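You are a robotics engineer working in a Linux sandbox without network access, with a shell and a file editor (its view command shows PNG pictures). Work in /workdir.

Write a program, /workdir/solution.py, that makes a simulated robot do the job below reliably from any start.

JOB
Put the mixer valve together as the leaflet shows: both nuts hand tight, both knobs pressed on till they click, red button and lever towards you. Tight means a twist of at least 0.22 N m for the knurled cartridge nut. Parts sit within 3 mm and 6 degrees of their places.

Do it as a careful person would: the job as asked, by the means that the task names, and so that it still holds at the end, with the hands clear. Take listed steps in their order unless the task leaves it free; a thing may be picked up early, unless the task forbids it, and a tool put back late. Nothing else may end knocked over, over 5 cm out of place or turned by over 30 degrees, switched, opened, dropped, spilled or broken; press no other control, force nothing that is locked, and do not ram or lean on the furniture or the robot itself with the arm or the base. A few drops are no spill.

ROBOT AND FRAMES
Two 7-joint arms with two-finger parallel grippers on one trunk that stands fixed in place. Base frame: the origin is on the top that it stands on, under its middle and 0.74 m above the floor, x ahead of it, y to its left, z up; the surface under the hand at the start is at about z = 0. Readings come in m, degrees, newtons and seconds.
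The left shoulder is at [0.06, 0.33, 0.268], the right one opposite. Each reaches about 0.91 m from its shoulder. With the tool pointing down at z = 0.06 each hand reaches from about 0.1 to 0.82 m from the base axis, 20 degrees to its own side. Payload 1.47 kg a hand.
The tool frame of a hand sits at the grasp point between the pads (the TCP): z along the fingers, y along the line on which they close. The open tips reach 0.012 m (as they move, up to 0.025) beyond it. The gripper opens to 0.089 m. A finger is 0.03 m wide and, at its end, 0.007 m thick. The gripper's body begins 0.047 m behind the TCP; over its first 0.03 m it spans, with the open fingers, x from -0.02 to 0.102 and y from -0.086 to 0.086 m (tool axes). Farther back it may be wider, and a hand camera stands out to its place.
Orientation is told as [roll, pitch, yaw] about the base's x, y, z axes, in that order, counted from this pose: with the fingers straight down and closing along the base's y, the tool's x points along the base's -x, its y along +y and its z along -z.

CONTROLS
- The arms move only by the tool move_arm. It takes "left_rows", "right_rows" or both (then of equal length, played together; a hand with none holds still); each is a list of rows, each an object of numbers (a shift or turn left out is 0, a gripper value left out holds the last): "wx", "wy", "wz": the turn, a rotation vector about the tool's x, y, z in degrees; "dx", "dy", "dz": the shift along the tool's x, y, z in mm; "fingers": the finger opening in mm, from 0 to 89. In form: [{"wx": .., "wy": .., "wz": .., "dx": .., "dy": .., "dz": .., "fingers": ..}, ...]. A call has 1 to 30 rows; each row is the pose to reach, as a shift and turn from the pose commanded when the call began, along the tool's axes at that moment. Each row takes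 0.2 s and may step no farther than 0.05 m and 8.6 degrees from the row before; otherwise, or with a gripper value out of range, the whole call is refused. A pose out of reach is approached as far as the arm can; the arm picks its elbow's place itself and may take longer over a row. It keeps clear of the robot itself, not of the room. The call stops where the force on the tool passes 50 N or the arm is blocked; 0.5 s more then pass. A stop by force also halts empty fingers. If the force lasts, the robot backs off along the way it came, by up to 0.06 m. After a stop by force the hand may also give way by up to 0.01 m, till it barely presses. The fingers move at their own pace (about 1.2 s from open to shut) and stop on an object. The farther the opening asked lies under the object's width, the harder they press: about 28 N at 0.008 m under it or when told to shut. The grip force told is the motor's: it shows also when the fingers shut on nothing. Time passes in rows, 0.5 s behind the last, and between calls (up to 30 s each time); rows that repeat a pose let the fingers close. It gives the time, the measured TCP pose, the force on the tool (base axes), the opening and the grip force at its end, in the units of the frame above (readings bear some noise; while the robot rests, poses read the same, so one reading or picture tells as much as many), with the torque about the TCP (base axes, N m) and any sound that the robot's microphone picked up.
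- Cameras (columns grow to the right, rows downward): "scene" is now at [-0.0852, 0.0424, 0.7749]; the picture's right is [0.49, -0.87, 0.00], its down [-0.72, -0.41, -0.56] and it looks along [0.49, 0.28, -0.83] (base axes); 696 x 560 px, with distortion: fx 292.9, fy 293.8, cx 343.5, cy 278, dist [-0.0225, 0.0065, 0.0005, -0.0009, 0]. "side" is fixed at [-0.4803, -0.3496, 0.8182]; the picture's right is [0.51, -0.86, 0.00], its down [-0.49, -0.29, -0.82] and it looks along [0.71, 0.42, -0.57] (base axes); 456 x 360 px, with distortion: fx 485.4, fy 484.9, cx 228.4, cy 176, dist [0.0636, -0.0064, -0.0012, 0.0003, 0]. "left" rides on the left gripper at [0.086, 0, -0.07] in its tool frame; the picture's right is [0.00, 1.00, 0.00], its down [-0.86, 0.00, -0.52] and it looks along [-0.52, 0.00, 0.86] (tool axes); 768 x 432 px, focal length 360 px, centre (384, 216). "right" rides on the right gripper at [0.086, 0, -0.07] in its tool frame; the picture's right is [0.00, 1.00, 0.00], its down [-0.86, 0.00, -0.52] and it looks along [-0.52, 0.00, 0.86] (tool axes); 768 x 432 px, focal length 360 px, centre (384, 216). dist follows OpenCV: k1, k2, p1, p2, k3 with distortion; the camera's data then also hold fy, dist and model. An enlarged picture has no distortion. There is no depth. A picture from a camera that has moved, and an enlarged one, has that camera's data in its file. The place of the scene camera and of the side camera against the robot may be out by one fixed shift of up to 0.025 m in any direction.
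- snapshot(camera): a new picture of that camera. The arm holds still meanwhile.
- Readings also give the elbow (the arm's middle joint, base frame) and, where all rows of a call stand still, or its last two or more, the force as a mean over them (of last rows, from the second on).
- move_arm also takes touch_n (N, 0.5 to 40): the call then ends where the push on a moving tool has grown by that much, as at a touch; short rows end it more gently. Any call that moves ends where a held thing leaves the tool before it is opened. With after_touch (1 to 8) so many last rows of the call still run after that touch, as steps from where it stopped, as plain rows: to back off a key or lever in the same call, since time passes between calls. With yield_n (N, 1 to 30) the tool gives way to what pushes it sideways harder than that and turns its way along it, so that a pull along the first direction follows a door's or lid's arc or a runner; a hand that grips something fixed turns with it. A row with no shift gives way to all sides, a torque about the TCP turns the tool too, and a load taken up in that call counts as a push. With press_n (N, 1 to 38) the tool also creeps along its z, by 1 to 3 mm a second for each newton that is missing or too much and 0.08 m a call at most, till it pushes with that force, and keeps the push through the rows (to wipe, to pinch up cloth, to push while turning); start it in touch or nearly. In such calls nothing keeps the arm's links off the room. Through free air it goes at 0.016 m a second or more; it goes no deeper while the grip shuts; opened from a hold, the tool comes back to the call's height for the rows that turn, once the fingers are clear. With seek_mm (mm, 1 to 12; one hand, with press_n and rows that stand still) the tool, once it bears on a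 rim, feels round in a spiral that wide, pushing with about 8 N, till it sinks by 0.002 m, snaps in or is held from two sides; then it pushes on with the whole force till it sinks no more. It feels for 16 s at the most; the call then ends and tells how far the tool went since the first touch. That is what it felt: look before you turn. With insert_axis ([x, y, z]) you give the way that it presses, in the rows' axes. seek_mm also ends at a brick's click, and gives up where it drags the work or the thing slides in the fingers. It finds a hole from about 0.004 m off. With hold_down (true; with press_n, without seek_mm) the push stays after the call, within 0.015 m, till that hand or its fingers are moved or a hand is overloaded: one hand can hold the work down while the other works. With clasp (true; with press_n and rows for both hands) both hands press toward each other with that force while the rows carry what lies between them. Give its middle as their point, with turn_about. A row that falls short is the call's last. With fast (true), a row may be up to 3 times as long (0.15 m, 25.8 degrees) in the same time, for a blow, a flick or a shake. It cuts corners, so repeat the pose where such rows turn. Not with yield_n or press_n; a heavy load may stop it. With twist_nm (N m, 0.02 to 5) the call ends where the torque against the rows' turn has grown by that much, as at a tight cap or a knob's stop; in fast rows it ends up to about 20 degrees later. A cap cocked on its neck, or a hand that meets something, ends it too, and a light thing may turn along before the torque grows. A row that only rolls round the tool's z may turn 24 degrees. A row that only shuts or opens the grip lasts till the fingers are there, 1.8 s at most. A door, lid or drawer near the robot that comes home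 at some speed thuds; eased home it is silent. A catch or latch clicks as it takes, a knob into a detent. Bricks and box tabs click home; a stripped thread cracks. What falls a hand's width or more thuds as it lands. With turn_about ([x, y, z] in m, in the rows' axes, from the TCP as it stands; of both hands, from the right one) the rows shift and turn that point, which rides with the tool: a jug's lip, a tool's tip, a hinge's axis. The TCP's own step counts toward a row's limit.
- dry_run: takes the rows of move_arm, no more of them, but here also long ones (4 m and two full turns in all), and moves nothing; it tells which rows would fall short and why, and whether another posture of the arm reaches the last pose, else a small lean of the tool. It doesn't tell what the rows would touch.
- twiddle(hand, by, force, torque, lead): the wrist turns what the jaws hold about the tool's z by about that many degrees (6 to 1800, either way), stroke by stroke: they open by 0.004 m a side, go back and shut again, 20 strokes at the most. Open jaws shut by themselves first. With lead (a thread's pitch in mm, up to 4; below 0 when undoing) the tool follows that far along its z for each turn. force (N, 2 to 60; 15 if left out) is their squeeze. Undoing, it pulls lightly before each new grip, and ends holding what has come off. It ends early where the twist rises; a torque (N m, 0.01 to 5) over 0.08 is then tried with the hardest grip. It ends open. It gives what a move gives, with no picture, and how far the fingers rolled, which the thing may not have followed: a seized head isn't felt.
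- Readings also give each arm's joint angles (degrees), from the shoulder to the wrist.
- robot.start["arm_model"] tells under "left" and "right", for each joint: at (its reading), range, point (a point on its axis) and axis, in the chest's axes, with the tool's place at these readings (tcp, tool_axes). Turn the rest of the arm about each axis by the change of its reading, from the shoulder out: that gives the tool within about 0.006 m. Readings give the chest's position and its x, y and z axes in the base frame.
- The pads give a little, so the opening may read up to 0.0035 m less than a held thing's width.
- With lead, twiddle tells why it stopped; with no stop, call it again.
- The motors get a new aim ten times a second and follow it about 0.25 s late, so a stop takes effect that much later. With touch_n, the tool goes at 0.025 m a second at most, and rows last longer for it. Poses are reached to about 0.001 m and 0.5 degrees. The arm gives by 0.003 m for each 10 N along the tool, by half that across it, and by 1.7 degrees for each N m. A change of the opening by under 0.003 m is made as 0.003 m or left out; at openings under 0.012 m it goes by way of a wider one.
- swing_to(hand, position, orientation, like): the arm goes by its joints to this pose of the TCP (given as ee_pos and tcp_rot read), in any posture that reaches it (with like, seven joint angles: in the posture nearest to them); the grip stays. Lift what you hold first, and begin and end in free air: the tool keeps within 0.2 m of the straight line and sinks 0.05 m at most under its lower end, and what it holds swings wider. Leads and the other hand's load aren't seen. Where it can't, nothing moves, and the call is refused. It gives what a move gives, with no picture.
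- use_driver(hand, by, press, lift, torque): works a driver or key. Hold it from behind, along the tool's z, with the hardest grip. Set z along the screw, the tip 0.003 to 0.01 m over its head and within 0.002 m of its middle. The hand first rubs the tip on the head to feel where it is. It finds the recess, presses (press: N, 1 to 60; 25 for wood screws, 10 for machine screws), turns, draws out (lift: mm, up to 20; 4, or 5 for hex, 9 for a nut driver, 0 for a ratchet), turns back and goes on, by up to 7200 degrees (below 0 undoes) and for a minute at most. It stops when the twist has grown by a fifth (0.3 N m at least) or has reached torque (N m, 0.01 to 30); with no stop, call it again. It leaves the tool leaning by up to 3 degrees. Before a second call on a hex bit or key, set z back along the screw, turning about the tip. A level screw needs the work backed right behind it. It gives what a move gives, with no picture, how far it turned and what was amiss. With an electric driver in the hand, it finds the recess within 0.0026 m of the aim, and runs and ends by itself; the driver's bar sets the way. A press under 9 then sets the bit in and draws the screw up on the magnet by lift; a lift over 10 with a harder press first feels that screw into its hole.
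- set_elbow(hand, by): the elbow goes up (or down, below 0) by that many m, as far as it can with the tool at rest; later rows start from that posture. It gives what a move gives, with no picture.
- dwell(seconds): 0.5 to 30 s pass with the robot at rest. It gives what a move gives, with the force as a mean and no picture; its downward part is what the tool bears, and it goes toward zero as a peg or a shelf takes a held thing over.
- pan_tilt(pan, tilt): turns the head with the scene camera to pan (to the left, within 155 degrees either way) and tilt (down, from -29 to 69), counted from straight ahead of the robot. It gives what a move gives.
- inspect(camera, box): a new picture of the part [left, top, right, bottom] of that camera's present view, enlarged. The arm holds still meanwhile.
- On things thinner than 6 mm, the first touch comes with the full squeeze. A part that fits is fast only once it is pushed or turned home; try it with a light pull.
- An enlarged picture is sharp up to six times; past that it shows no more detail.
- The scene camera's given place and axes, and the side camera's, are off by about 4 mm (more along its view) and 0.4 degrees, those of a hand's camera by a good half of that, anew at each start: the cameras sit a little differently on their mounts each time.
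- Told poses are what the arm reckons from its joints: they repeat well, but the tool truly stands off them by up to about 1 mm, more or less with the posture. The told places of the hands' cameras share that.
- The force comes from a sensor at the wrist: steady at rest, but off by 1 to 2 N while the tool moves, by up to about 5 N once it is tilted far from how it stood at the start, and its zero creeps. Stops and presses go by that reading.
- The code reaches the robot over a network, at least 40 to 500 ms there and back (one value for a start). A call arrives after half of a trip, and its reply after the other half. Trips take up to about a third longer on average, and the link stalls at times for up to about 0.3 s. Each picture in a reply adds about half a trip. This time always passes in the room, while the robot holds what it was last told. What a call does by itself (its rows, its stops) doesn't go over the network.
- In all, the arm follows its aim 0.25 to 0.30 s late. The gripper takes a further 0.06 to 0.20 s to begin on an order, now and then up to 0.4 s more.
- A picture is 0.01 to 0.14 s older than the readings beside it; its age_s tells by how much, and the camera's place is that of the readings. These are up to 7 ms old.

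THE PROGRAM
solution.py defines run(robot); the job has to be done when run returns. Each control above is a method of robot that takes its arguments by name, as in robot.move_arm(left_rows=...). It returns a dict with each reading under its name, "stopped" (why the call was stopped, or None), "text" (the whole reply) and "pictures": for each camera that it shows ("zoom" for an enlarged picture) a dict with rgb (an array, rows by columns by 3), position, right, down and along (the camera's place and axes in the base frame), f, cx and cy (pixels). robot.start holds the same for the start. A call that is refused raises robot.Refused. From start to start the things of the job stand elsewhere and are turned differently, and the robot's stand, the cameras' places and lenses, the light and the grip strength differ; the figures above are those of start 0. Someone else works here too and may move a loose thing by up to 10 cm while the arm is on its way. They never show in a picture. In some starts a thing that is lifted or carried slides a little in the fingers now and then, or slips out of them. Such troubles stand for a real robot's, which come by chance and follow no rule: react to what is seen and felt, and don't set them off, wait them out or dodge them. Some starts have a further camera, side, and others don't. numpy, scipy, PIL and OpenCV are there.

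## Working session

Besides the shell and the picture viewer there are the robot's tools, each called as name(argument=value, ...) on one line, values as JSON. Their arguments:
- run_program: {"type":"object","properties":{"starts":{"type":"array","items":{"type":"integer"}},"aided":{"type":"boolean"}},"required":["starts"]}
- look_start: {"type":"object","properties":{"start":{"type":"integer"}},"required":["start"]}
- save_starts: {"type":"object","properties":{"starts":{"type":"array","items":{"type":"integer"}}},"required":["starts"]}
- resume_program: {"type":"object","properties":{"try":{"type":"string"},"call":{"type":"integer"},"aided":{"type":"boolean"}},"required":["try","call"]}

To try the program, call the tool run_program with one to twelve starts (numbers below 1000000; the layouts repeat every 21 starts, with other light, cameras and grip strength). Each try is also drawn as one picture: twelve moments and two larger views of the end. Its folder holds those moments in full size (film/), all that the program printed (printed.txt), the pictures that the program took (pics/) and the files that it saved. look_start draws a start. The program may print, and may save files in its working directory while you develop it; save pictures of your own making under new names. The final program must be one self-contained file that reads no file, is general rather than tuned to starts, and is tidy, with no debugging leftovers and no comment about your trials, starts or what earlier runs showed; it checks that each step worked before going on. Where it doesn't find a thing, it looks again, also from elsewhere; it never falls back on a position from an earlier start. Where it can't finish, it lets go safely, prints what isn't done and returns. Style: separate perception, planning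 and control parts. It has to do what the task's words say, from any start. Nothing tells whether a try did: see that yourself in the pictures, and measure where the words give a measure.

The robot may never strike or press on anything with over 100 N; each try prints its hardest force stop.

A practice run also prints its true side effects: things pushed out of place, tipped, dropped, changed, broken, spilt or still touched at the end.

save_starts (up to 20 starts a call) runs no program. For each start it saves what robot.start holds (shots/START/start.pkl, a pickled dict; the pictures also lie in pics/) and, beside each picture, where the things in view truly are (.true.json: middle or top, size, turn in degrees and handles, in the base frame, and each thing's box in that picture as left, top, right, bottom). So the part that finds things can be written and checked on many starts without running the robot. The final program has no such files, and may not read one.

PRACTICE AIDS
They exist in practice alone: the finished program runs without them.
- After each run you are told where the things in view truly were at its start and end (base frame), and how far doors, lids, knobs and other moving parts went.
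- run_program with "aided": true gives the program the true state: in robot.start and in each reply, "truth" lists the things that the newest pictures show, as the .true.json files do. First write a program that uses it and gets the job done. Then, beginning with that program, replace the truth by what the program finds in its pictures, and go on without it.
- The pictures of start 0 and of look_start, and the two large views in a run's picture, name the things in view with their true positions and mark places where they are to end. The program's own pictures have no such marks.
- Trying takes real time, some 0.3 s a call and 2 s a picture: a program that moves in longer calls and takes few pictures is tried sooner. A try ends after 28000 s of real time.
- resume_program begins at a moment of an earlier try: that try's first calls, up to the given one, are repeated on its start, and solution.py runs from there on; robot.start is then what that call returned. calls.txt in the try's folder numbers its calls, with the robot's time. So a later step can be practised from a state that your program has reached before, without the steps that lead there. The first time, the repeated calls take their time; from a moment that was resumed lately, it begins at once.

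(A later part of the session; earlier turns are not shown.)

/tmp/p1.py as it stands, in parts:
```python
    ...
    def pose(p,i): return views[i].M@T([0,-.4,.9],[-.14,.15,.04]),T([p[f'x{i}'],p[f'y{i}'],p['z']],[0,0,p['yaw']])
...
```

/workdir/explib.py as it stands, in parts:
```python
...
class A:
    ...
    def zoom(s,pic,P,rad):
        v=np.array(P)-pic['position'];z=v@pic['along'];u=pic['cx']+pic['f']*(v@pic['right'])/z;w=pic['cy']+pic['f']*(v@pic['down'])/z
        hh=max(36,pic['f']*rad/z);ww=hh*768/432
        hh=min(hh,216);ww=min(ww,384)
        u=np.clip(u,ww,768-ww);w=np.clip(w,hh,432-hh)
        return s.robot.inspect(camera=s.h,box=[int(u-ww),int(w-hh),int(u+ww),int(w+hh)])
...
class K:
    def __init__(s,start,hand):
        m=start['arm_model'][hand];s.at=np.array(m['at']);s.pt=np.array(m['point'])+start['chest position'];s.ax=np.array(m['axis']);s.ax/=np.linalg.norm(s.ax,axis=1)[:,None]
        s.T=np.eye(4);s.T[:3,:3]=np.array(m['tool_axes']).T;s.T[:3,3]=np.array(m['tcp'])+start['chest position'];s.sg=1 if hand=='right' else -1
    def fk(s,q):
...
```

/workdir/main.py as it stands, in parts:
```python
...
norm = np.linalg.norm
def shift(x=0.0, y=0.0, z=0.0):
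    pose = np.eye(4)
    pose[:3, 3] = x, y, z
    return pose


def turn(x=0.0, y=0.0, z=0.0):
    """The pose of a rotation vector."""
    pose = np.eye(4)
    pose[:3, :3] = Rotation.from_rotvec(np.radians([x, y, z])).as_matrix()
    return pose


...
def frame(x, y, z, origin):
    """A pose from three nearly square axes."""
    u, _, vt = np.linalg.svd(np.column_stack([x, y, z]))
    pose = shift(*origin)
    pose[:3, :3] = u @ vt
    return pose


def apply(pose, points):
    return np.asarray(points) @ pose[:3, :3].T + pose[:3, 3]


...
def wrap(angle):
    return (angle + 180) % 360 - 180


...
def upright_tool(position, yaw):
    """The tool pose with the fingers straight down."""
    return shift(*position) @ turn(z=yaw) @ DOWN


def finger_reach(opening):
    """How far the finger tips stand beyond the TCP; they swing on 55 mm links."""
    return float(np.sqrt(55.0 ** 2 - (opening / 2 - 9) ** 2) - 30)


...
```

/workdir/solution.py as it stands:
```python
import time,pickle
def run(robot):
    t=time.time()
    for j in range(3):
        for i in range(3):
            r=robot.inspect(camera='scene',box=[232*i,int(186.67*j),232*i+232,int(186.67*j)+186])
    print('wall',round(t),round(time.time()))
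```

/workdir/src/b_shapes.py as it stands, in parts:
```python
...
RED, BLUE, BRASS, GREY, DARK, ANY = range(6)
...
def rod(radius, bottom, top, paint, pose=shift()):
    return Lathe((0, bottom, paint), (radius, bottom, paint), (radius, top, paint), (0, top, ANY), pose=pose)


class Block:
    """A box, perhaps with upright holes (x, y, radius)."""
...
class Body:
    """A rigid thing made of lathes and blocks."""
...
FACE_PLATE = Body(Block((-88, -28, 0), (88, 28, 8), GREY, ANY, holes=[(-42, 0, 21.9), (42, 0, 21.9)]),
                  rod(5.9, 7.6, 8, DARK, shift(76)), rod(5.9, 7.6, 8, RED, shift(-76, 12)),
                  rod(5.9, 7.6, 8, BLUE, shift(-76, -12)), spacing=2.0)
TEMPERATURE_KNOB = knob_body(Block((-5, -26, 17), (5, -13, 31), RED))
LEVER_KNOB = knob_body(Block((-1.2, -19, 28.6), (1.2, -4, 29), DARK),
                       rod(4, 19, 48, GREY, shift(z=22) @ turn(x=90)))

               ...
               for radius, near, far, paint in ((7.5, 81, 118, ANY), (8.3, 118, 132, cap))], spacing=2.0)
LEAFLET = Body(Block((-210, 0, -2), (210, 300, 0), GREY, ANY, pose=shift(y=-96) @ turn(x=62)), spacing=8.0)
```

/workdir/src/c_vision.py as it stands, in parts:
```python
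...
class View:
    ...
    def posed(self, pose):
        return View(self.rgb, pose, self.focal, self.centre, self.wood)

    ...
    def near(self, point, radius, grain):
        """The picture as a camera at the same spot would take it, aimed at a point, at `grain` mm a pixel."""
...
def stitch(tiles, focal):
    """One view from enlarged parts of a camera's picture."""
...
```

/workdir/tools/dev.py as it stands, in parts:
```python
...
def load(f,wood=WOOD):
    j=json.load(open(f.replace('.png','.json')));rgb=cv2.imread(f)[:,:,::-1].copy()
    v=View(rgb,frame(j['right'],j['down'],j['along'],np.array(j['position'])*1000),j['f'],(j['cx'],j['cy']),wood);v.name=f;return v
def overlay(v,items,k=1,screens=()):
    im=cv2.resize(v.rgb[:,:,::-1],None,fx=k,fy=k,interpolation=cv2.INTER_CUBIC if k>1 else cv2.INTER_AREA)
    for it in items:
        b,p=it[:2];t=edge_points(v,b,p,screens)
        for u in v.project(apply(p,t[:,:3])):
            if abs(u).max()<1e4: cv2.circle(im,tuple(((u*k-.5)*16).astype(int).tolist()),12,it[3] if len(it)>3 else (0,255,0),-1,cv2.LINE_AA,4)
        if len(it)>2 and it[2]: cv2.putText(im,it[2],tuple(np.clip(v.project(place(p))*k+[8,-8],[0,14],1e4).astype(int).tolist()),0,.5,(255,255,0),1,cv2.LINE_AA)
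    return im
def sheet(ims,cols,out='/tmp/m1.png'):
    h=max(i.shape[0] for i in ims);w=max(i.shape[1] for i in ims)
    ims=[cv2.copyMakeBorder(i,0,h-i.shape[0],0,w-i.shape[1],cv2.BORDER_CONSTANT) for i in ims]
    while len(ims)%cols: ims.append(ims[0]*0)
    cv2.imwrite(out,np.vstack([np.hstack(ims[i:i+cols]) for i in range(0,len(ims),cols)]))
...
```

View /tmp/m1.png

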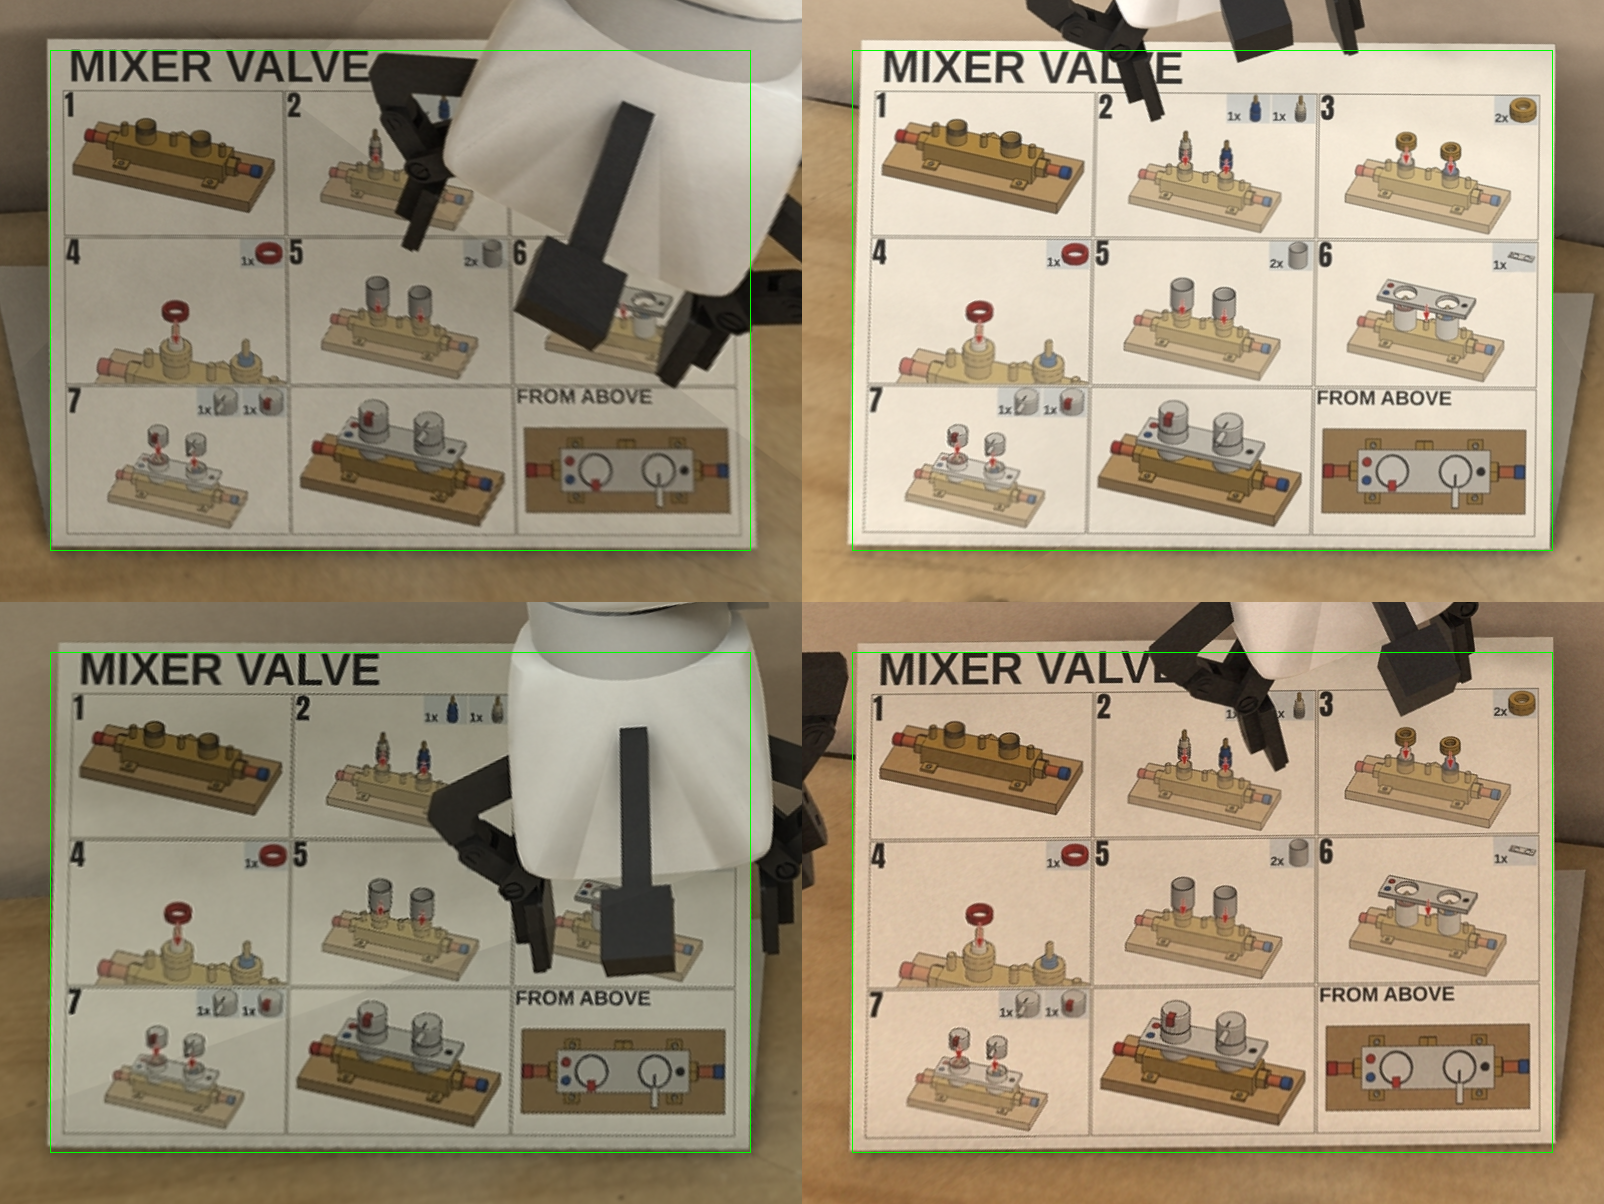

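View /tmp/m2.png

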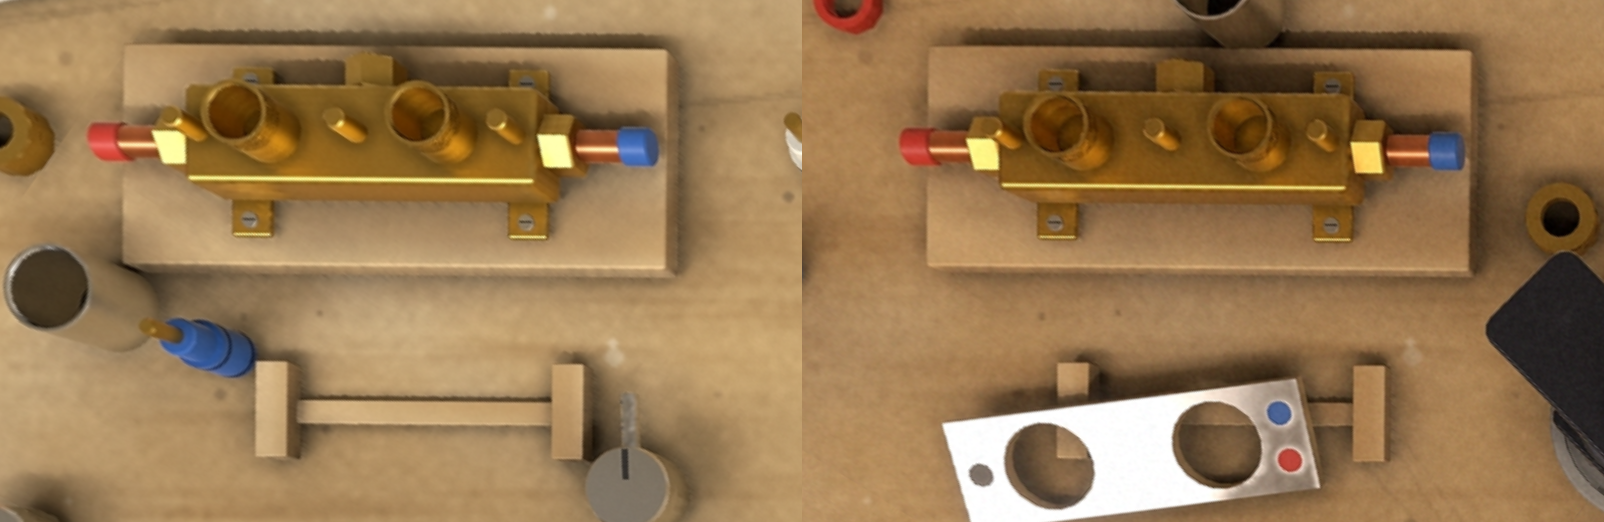

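```bash
cd /workdir/src && python - <<'EOF'
s=open('b_shapes.py').read()
s=s.replace("LEAFLET = Body(Block((-210, 0, -2), (210, 300, 0), GREY, ANY, pose=shift(y=-96) @ turn(x=62)), spacing=8.0)",
"""SHEET = shift(y=-96) @ turn(x=60.5)
LEAFLET = Body(Block((-210, 0, -2), (210, 304, 0), GREY, ANY, pose=SHEET), spacing=8.0)""")
s=s.replace("rod(5.9, 7.6, 8, DARK, shift(76))","rod(5.9, 7.6, 8, ANY, shift(76))")
s=s.replace("Block((-5, -26, 17), (5, -13, 31), RED)","Block((-4.4, -25.7, 17.5), (4.4, -12.3, 30.5), RED)")
s=s.replace("(1.2, -4, 29), DARK)","(1.2, -4, 29), ANY)").replace("rod(4, 19, 48, GREY,","rod(3.4, 19, 47.7, GREY,")
open('b_shapes.py','w').write(s)
EOF
cat > e_kin.py <<'EOF'
# =============================================================================
# Planning: the arms' kinematics and the room they take up
# =============================================================================

# Balls that fill the right arm with all joints at zero: link, centre from the base, radius.
LINK_BALLS = np.array([
    (1, 0, 0, 200, 50), (1, 0, 0, 265, 56), (1, 0, 45, 268, 54),
    (2, 0, 88, 268, 55), (2, 0, 85, 330, 52), (2, 0, 60, 385, 55), (2, 0, 15, 430, 54),
    (3, 0, 0, 490, 48), (3, 25, 0, 530, 50), (3, 52, 0, 561, 52),
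    (4, 52, -40, 561, 48), (4, 52, -75, 561, 50), (4, 25, -78, 625, 50), (4, 0, -70, 680, 50),
    (4, -20, -30, 700, 50), (4, -25, 0, 725, 48),
    (5, -25, 0, 775, 44), (5, -25, -35, 820, 48), (5, -25, -65, 860, 44), (5, -25, -65, 903, 44),
    (6, -25, -10, 903, 44), (6, -65, 0, 900, 44), (6, -101, 0, 890, 46), (6, -101, 0, 930, 46),
    (6, -101, 0, 975, 44)], float)
JOINT_MARGIN = 6.0


def hand_balls(opening):
    """Balls that fill the gripper, in the tool frame: centre and radius."""
    tip, pad = finger_reach(opening), opening / 2
    balls = [(0, 0, -132, 45), (0, 18, -98, 40), (0, -18, -98, 40), (0, 25, -70, 24), (0, -25, -70, 24),
             (0, 0, -70, 24), (-50, 0, -100, 32), (86, 0, -72, 26), (55, 0, -92, 16)]
    for side in (-1, 1):
        balls += [(x, side * (pad + 3.5), tip - back, 3.5) for x in (-11.5, 0, 11.5) for back in (3.5, 11)]
        balls += [(x, side * (pad + 6), tip - back, 6.5) for x in (-9, 9) for back in (21, 32)]
        balls += [(x, side * (pad + 12), tip - 46, 12) for x in (-5, 5)]
        balls += [(0, side * (pad + 22), tip - 64, 19), (0, side * (pad + 22), tip - 88, 20)]
    return np.array(balls, float)


def carried(poses, balls):
    """Balls at each of several poses."""
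    centres = balls[:, :3] @ np.swapaxes(poses[..., :3, :3], -1, -2) + poses[..., None, :3, 3]
    return np.concatenate([centres, np.broadcast_to(balls[:, 3:], centres.shape[:-1] + (1,))], axis=-1)


class Kinematics:
    """One arm's joints. All methods work on stacks of joint angles or poses."""

    def __init__(self, start, hand):
        model = start["arm_model"][hand]
        chest = frame(*start["chest axes"], 1000 * np.array(start["chest position"]))
        self.side = 1 if hand == "right" else -1
        self.limits = np.array(model["range"])
        self.points, self.axes = np.zeros((2, 7, 3))
        unwound = chest
        for k, (point, axis, angle) in enumerate(zip(1000 * np.array(model["point"]), model["axis"], model["at"])):
            axis = np.array(axis) / norm(axis)
            self.points[k], self.axes[k] = apply(unwound, point), unwound[:3, :3] @ axis
            unwound = unwound @ shift(*point) @ turn(*(-angle * axis)) @ shift(*-point)
        self.tool = unwound @ frame(*model["tool_axes"], 1000 * np.array(model["tcp"]))
        self.base = self.points[0] * [1, 1, 0]

    def links(self, angles):
        """How each link is moved from where it is with all joints at zero."""
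        joints = np.zeros((len(angles), 7, 4, 4))
        turns = Rotation.from_rotvec((np.radians(angles)[..., None] * self.axes).reshape(-1, 3))
        joints[..., :3, :3] = turns.as_matrix().reshape(-1, 7, 3, 3)
        joints[..., :3, 3] = self.points - (joints[..., :3, :3] @ self.points[..., None])[..., 0]
        joints[..., 3, 3] = 1
        for k in range(1, 7):
            joints[:, k] = joints[:, k - 1] @ joints[:, k]
        return joints

    def poses(self, angles):
        return self.links(np.atleast_2d(angles))[:, 6] @ self.tool

    def link_balls(self, angles):
        links = self.links(np.atleast_2d(angles))[:, LINK_BALLS[:, 0].astype(int) - 1]
        centres = np.c_[LINK_BALLS[:, 1:4] * [1, self.side, 1] + self.base, np.ones(len(LINK_BALLS))]
        balls = (links @ centres[..., None])[..., 0]
        balls[..., 3] = LINK_BALLS[:, 4]
        return balls

    def solve(self, poses, seeds, still=None):
        """Joint angles near the seeds for the poses, NaN where there are none; one joint may be kept still."""
        angles = np.array(seeds, float)
        for _ in range(30):
            links = self.links(angles)
            tools = links[:, 6] @ self.tool
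            twist = Rotation.from_matrix(poses[:, :3, :3] @ np.swapaxes(tools[:, :3, :3], 1, 2)).as_rotvec()
            miss = np.c_[poses[:, :3, 3] - tools[:, :3, 3], 300 * twist]
            if abs(miss).max() < 0.05:
                break
            axes = (links[..., :3, :3] @ self.axes[..., None])[..., 0]
            points = (links[..., :3, :3] @ self.points[..., None])[..., 0] + links[..., :3, 3]
            rates = np.concatenate([np.cross(axes, tools[:, None, :3, 3] - points), 300 * axes], axis=2)
            if still is not None:
                rates[:, still] = 0
            step = np.degrees(rates @ np.linalg.solve(np.swapaxes(rates, 1, 2) @ rates + 20 * np.eye(6), miss[..., None]))
            angles += step[..., 0] / np.maximum(1, abs(step).max(1) / 25)
        angles[:, 6] = wrap(angles[:, 6])
        angles[abs(miss).max(1) > 0.5] = 0
        return np.where(abs(miss).max(1, keepdims=True) > 0.5, np.nan, angles)

EOF
cat > /tmp/t4.py <<'EOF'
import sys;sys.path.insert(0,'/workdir/tools')
from dev import *
np.set_printoptions(precision=0)
s=pickle.load(open('/workdir/shots/0/start.pkl','rb'));K=Kinematics(s,'right')
print(K.poses(s['right_joint angles'])[0,:3,3])
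for r in (120,150,180,210,240,280):
  for z in (30,110,200):
    T=upright_tool(K.base+[r,0,z],180)[None];out=[]
    q=K.solve(T,[[0,0,0,150,0,30,0]],2)[0];out.append(q)
    for q5 in (60,90,120,165):
        q=K.solve(T,[[-.3*q5*(q5<150),-10,.5*q5*(q5<150),160,q5,20*np.cos(np.radians(q5)),0]],4)[0];out.append(q)
    print(r,z,*out)
for r in (660,680,700,715):
  print(r,[K.solve(upright_tool(K.base+[r,0,z],180)[None],[[0,40,0,60,0,80,0]],2)[0] for z in (30,110,200)])
EOF
python /tmp/t4.py
```

```text
[389.  49. 351.]
120 30 [nan nan nan nan nan nan nan] [nan nan nan nan nan nan nan] [nan nan nan nan nan nan nan] [ 88. -41. -62. 178. 120. -42. -95.] [  35.  -13.  -27.  170.  165.  -23. -157.]
120 110 [  0. -99.   0. 188.   0.  91.  -0.] [nan nan nan nan nan nan nan] [nan nan nan nan nan nan nan] [nan nan nan nan nan nan nan] [  32.  -33.  -20.  166.  165.  -46. -155.]
120 200 [  0. -87.   0. 171.   0.  95.  -0.] [nan nan nan nan nan nan nan] [nan nan nan nan nan nan nan] [nan nan nan nan nan nan nan] [  40.  -45.  -20.  157.  165.  -67. -149.]
150 30 [  0. -58.   0. 194.   0.  44.  -0.] [-16. -63.  55. 190.  60.  58. -26.] [ -29. -101.   92.  188.   90.  101.  -37.] [  91.  -36.  -69.  172.  120.  -40. -101.] [  51.   -8.  -44.  164.  165.  -23. -159.]
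150 110 [  0. -78.   0. 185.   0.  74.  -0.] [ -59. -120.   59.  177.   60.  121.  -56.] [nan nan nan nan nan nan nan] [105. -89. -60. 172. 120. -93. -82.] [  34.  -25.  -25.  161.  165.  -44. -157.]
150 200 [  0. -76.   0. 170.   0.  87.  -0.] [nan nan nan nan nan nan nan] [nan nan nan nan nan nan nan] [nan nan nan nan nan nan nan] [  39.  -37.  -23.  152.  165.  -64. -153.]
180 30 [  0. -37.   0. 187.   0.  31.  -0.] [-30. -48.  58. 183.  60.  46. -34.] [ -46. -100.   90.  180.   90.  100.  -46.] [  97.  -34.  -78.  166.  120.  -39. -105.] [  87.   -6.  -81.  158.  165.  -24. -160.]
180 110 [  0. -62.   0. 180.   0.  62.  -0.] [-55. -98.  59. 174.  60. 101. -50.] [nan nan nan nan nan nan nan] [ 99. -72. -63. 164. 120. -80. -95.] [  40.  -19.  -32.  155.  165.  -42. -159.]
180 200 [  0. -66.   0. 167.   0.  79.  -0.] [nan nan nan nan nan nan nan] [nan nan nan nan nan nan nan] [nan nan nan nan nan nan nan] [  40.  -30.  -27.  147.  165.  -61. -156.]
210 30 [  0. -26.   0. 181.   0.  25.  -0.] [-42. -40.  64. 177.  60.  41. -38.] [-57. -99.  89. 174.  90.  99. -51.] [ 104.  -34.  -86.  159.  120.  -40. -109.] [ 126.   -7. -120.  152.  165.  -25. -161.]
210 110 [  0. -49.   0. 176.   0.  53.  -0.] [-57. -84.  61. 170.  60.  89. -48.] [nan nan nan nan nan nan nan] [  99.  -64.  -68.  158.  120.  -74. -102.] [  52.  -14.  -44.  149.  165.  -42. -160.]
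210 200 [  0. -57.   0. 164.   0.  73.  -0.] [nan nan nan nan nan nan nan] [nan nan nan nan nan nan nan] [nan nan nan nan nan nan nan] [  45.  -24.  -33.  142.  165.  -60. -158.]
240 30 [  0. -18.   0. 175.   0.  23.  -0.] [-54. -36.  71. 170.  60.  40. -40.] [-66. -97.  88. 167.  90.  97. -53.] [ 110.  -36.  -94.  153.  120.  -42. -112.] [ 145.  -11. -140.  146.  165.  -27. -162.]
240 110 [  0. -39.   0. 171.   0.  48.  -0.] [-60. -74.  63. 165.  60.  81. -47.] [nan nan nan nan nan nan nan] [ 102.  -59.  -73.  151.  120.  -71. -107.] [  72.  -11.  -65.  143.  165.  -42. -162.]
240 200 [  0. -48.   0. 160.   0.  68.  -0.] [nan nan nan nan nan nan nan] [nan nan nan nan nan nan nan] [nan nan nan nan nan nan nan] [  53.  -19.  -42.  136.  165.  -59. -160.]
280 30 [  0.  -9.   0. 167.   0.  22.  -0.] [-69. -34.  82. 163.  60.  40. -42.] [-75. -95.  88. 160.  90.  96. -55.] [ 118.  -39. -101.  144.  120.  -45. -116.] [ 156.  -16. -152.  137.  165.  -30. -163.]
280 110 [  0. -27.   0. 164.   0.  43.  -0.] [-67. -65.  67. 158.  60.  74. -46.] [-109. -143.   51.  154.   90.  152.  -64.] [ 107.  -56.  -79.  143.  120.  -69. -113.] [ 109.  -11. -103.  135.  165.  -43. -163.]
280 200 [  0. -37.   0. 154.   0.  63.  -0.] [-89. -94.  53. 147.  60. 113. -61.] [nan nan nan nan nan nan nan] [ 114.  -76.  -62.  137.  120.  -98. -103.] [  73.  -14.  -63.  128.  165.  -59. -162.]
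660 [array([ 0., 51.,  0., 75., -0., 54., -0.]), array([ 0., 44.,  0., 72., -0., 63., -0.]), array([ 0., 41.,  0., 63., -0., 76., -0.])]
680 [array([ 0., 56.,  0., 66., -0., 58., -0.]), array([ 0., 50.,  0., 63., -0., 67., -0.]), array([ 0., 48.,  0., 51., -0., 81., -0.])]
700 [array([ 0., 62.,  0., 55., -0., 63., -0.]), array([ 0., 57.,  0., 51., -0., 73., -0.]), array([ 0., 63.,  0., 24., -0., 93., -0.])]
715 [array([ 0., 68.,  0., 43., -0., 69., -0.]), array([ 0., 65.,  0., 36., -0., 79., -0.]), array([nan, nan, nan, nan, nan, nan, nan])]
```

```bash
cd /workdir && cut -c1-210 runs/009_start0/printed.txt | tail -22; echo; cut -c1-210 runs/010_start0/printed.txt | tail -40; sed -n 1,60p runs/010_start0/solution.py
```

```text
    knurled cartridge nut [0.366, 0.112, 0.074] -109.0 0 [0.066, 0.082]
    knurled cartridge nut [0.426, 0.171, 0.078] 98.0 0 [0.07, 0.086]
turn 3 18.6 223.5 [424.7 170.5 109.4] [0.2, -0.2, -140.0] F [0.0, -0.3, -0.2] M [0.05, 0.0, 0.01] w 0.0477 0.1 None []
turn 2 -101.6 225.2 [424.7 170.6 108.9] [0.2, 0.0, -9.6] F [-0.2, -0.1, -0.1] M [0.01, -0.04, 0.0] w 0.0477 0.1 None []
grip 226.9 [425.4 170.4 111.5] [0.1, -0.1, -9.8] F [-0.6, -1.4, 4.8] M [-0.17, -0.01, 0.01] w 0.0181 28.2 None []
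turn 11 36.9 231.7 [425.9 171.  111.6] [-0.3, 0.0, -159.9] F [-0.2, 0.3, 4.6] M [0.03, 0.01, 0.02] w 0.0181 27.8 None []
turn 6 64.6 234.3 [426.1 171.  111.6] [-0.2, -0.1, 170.2] F [-0.1, -0.2, 4.7] M [0.07, -0.05, 0.02] w 0.0181 28.1 None []
turn 7 92.5 236.9 [426.  171.  111.6] [-0.1, -0.1, 140.2] F [0.2, -0.2, 4.9] M [-0.03, -0.05, 0.01] w 0.0181 27.7 None []
turn 6 120.5 239.9 [425.9 171.  111.6] [-0.3, -0.2, 110.0] F [-0.2, 0.1, 5.4] M [-0.1, -0.02, 0.02] w 0.0181 27.2 None []
turn 7 148.4 242.8 [426.  170.7 111.6] [-0.1, -0.4, 79.8] F [0.2, -0.6, 5.6] M [-0.01, 0.04, 0.03] w 0.0181 27.6 None []
turn 6 175.9 245.4 [425.9 171.1 111.6] [0.1, -0.1, 50.1] F [-0.1, -0.6, 6.3] M [-0.03, -0.06, 0.02] w 0.0181 27.4 None []
turn 7 175.4 248.1 [425.4 170.5 111.4] [0.0, -0.2, 23.0] F [-0.2, 0.4, 5.9] M [0.02, 0.01, 0.0] w 0.0181 28.2 None []
turn 3 175.3 249.0 [425.2 170.1 111.4] [0.1, -0.3, 23.0] F [0.4, 1.4, 5.6] M [0.07, 0.0, 0.0] w 0.0181 27.8 None []
turn 2 175.3 249.8 [425.2 170.1 111.4] [0.1, -0.3, 23.0] F [0.4, 1.5, 5.8] M [0.06, -0.02, 0.0] w 0.0181 27.5 None []
turn 2 175.3 250.6 [425.2 170.1 111.4] [0.1, -0.3, 23.0] F [0.4, 1.6, 5.7] M [0.04, -0.02, 0.01] w 0.0181 27.9 None []
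turn 2 175.3 251.4 [425.2 170.1 111.4] [0.1, -0.3, 23.0] F [0.5, 1.6, 5.7] M [0.03, -0.01, 0.01] w 0.0181 27.4 None []
turn 2 175.3 252.2 [425.2 170.1 111.4] [0.1, -0.3, 23.0] F [0.5, 1.7, 5.7] M [0.03, -0.02, 0.01] w 0.0181 28.3 None []
turn 2 175.3 253.0 [425.2 170.2 111.4] [0.1, -0.3, 23.0] F [0.5, 1.5, 5.7] M [0.04, -0.02, 0.01] w 0.0181 27.8 None []
    knurled cartridge nut [0.366, 0.112, 0.074] -109.0 0 [0.066, 0.082]
    knurled cartridge nut [0.426, 0.171, 0.078] 71.0 0 [0.07, 0.086]
    knurled cartridge nut [0.366, 0.112, 0.074] -109.0 0 [0.066, 0.082]
    knurled cartridge nut [0.426, 0.171, 0.078] 71.0 0 [0.07, 0.086]

at 251.3 [425.4 170.   99.9] [-0.1, 0.0, -10.2] F [-0.1, 0.2, 0.1] M [-0.03, -0.02, 0.01] w 0.0481 0.1 None []
grip 252.5 [425.5 170.9 100.4] [0.1, -0.1, -10.2] F [0.2, 1.7, 0.2] M [-0.07, -0.1, 0.02] w 0.0348 28.2 None []
turn 3 -113.0 253.4 [425.7 170.8 100.4] [0.0, -0.1, -12.1] F [0.8, 1.7, 0.1] M [-0.02, -0.03, -0.31] w 0.0348 27.5 stopped in row 2 (right hand): the torque grew by the amount asked; the commanded pose is now t
    knurled cartridge nut [0.366, 0.112, 0.074] -109.0 0 [0.066, 0.082]
    knurled cartridge nut [0.426, 0.171, 0.074] 2.0 0 [0.066, 0.082]
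grip 258.3 [425.8 170.8 100.8] [0.1, 0.0, 84.8] F [0.2, -0.2, 0.2] M [0.05, 0.03, 0.02] w 0.0355 27.9 None []
turn 2 -165.5 259.3 [425.8 170.7 100.6] [0.3, 0.0, 74.6] F [0.5, 0.2, 0.8] M [-0.01, 0.03, -0.08] w 0.0348 27.6 stopped in row 3 (right hand): the torque grew by the amount asked; the commanded pose is now the 
    knurled cartridge nut [0.366, 0.112, 0.074] -109.0 0 [0.066, 0.082]
    knurled cartridge nut [0.426, 0.171, 0.074] 0.0 0 [0.066, 0.082]
grip 263.4 [425.7 170.8 100.6] [0.2, 0.0, 84.5] F [-0.1, 0.1, 0.1] M [-0.01, -0.04, 0.0] w 0.0355 26.9 None []
turn 4 -163.0 264.4 [425.7 170.8 100.6] [0.1, 0.0, 72.3] F [0.1, 0.1, 0.0] M [0.03, 0.07, -0.01] w 0.0352 26.1 stopped in row 3 (right hand): the torque grew by the amount asked; the commanded pose is now the m
    knurled cartridge nut [0.366, 0.112, 0.074] -109.0 0 [0.066, 0.082]
    knurled cartridge nut [0.426, 0.171, 0.074] 0.0 0 [0.066, 0.082]
grip 267.9 [425.7 170.7 100.7] [0.1, -0.1, 84.8] F [0.1, 0.1, 0.1] M [-0.03, 0.0, 0.01] w 0.0355 27.7 None []
turn 3 -163.2 268.9 [425.7 171.  100.7] [0.1, -0.2, 72.5] F [0.0, 0.6, 0.2] M [0.02, -0.02, -0.01] w 0.0352 28.1 stopped in row 2 (right hand): the torque grew by the amount asked; the commanded pose is now the
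    knurled cartridge nut [0.366, 0.112, 0.074] -109.0 0 [0.066, 0.082]
    knurled cartridge nut [0.426, 0.171, 0.074] 0.0 0 [0.066, 0.082]
grip 272.8 [425.6 171.  100.4] [0.1, -0.1, 84.8] F [0.2, 0.0, 0.2] M [0.01, -0.02, 0.01] w 0.0355 27.1 None []
turn 2 -174.7 273.6 [425.6 171.1 100.4] [0.1, -0.1, 84.1] F [-0.3, 0.5, 0.0] M [-0.01, 0.01, -0.35] w 0.0355 27.1 stopped in row 2 (right hand): the torque grew by the amount asked; the commanded pose is now th
    knurled cartridge nut [0.366, 0.112, 0.074] -109.0 0 [0.066, 0.082]
    knurled cartridge nut [0.426, 0.171, 0.074] 0.0 0 [0.066, 0.082]
    knurled cartridge nut [0.366, 0.112, 0.074] -109.0 0 [0.066, 0.082]
    knurled cartridge nut [0.426, 0.171, 0.074] 0.0 0 [0.066, 0.082]
import sys,os,time
sys.path.insert(0,'/workdir')
import numpy as np,pickle
from explib import *
np.set_printoptions(precision=1,suppress=True,linewidth=200)
def run(robot):
    s0=pickle.load(open('/workdir/shots/0/start.pkl','rb'))
    L=A(robot,'left');Rr=A(robot,'right');KL=K(s0,'left');KR=K(s0,'right')
    a=Rr;b=bore(-1)+[0.0005,0.0005,0]
    swing(a,KR,b+Z*.17,-10);a.go(b+Z*.1005,f=48,hold=1);B(a,'at')
    def turn(deg,step,lead=1.5,**kw):
        n=int(np.ceil(abs(deg)/step));rows=[dict(wz=deg*k/n,dz=lead*deg*k/n/360) for k in range(1,n+1)]
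        t=time.time();a.r=robot.move_arm(right_rows=rows,**kw)
        if a.r['stopped']:a.sync(a.r)
        else: a.p=a.p+a.R[:,2]*lead*deg/360e3;a.R=a.R@Ro.from_euler('z',deg,degrees=True).as_matrix()
        if lead:B(a,f'turn {time.time()-t:.0f} {a.r["right_joint angles"][6]}')
    for k in range(5):
        grip(a,0);B(a,'grip')
        if k<4:
            turn(250,16,twist_nm=.15)
        else:
            for j in range(25):
                turn(20 if abs(a.r['right_moment'][2])<.04 else 2,3,twist_nm=.1)
                if abs(a.r['right_moment'][2])>.33:break
        tr(a.look(b+Z*.08,.04),'nut')
        grip(a,48)
        if k<4: turn(-250,24,0)
    a.go(b+Z*.2);tr(a.look(b+Z*.08,.04),'nut')
    a.r=robot.dwell(seconds=.5)
```

```bash
cat > /tmp/t5.py <<'EOF'
import sys;sys.path.insert(0,'/workdir/tools')
from dev import *
POLE=eval(sys.argv[1])
ims=[]
for f in ('009_right','032_left','035_left','037_left'):
    v=load(f'/workdir/runs/006_start0/pics/{f}.png');v=v.near(np.array([-10,0,90.]),130,.4)
    ims.append(overlay(v,[(POLE,shift())]))
T=[load(f) for f in sorted(glob.glob(f'/workdir/runs/013_start17/pics/*zoom.png'))]
v=stitch(T,T[4].focal);v=v.posed(shift(-1.23,-10.04,-10.53)@v.pose@turn(.08,-.07,-.21));ims.append(overlay(v.near(np.array([-10,0,90.]),130,.4),[(POLE,shift())]))
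v=load('/workdir/shots/17/pics/'+[f for f in os.listdir('/workdir/shots/17/pics') if f.endswith('side.png')][0]);ims.append(overlay(v.near(np.array([-40,0,400.]),390,1.2),[(POLE,shift())]))
sheet(ims,3)
EOF
python /tmp/t5.py "Body(rod(50,0,45,ANY),rod(38,45,105,ANY),Block((-100,-25,105),(65,25,120)),rod(17,0,640,ANY,shift(-20,0,120)@turn(y=-6)),spacing=3)"
```

```text
(no output)
```

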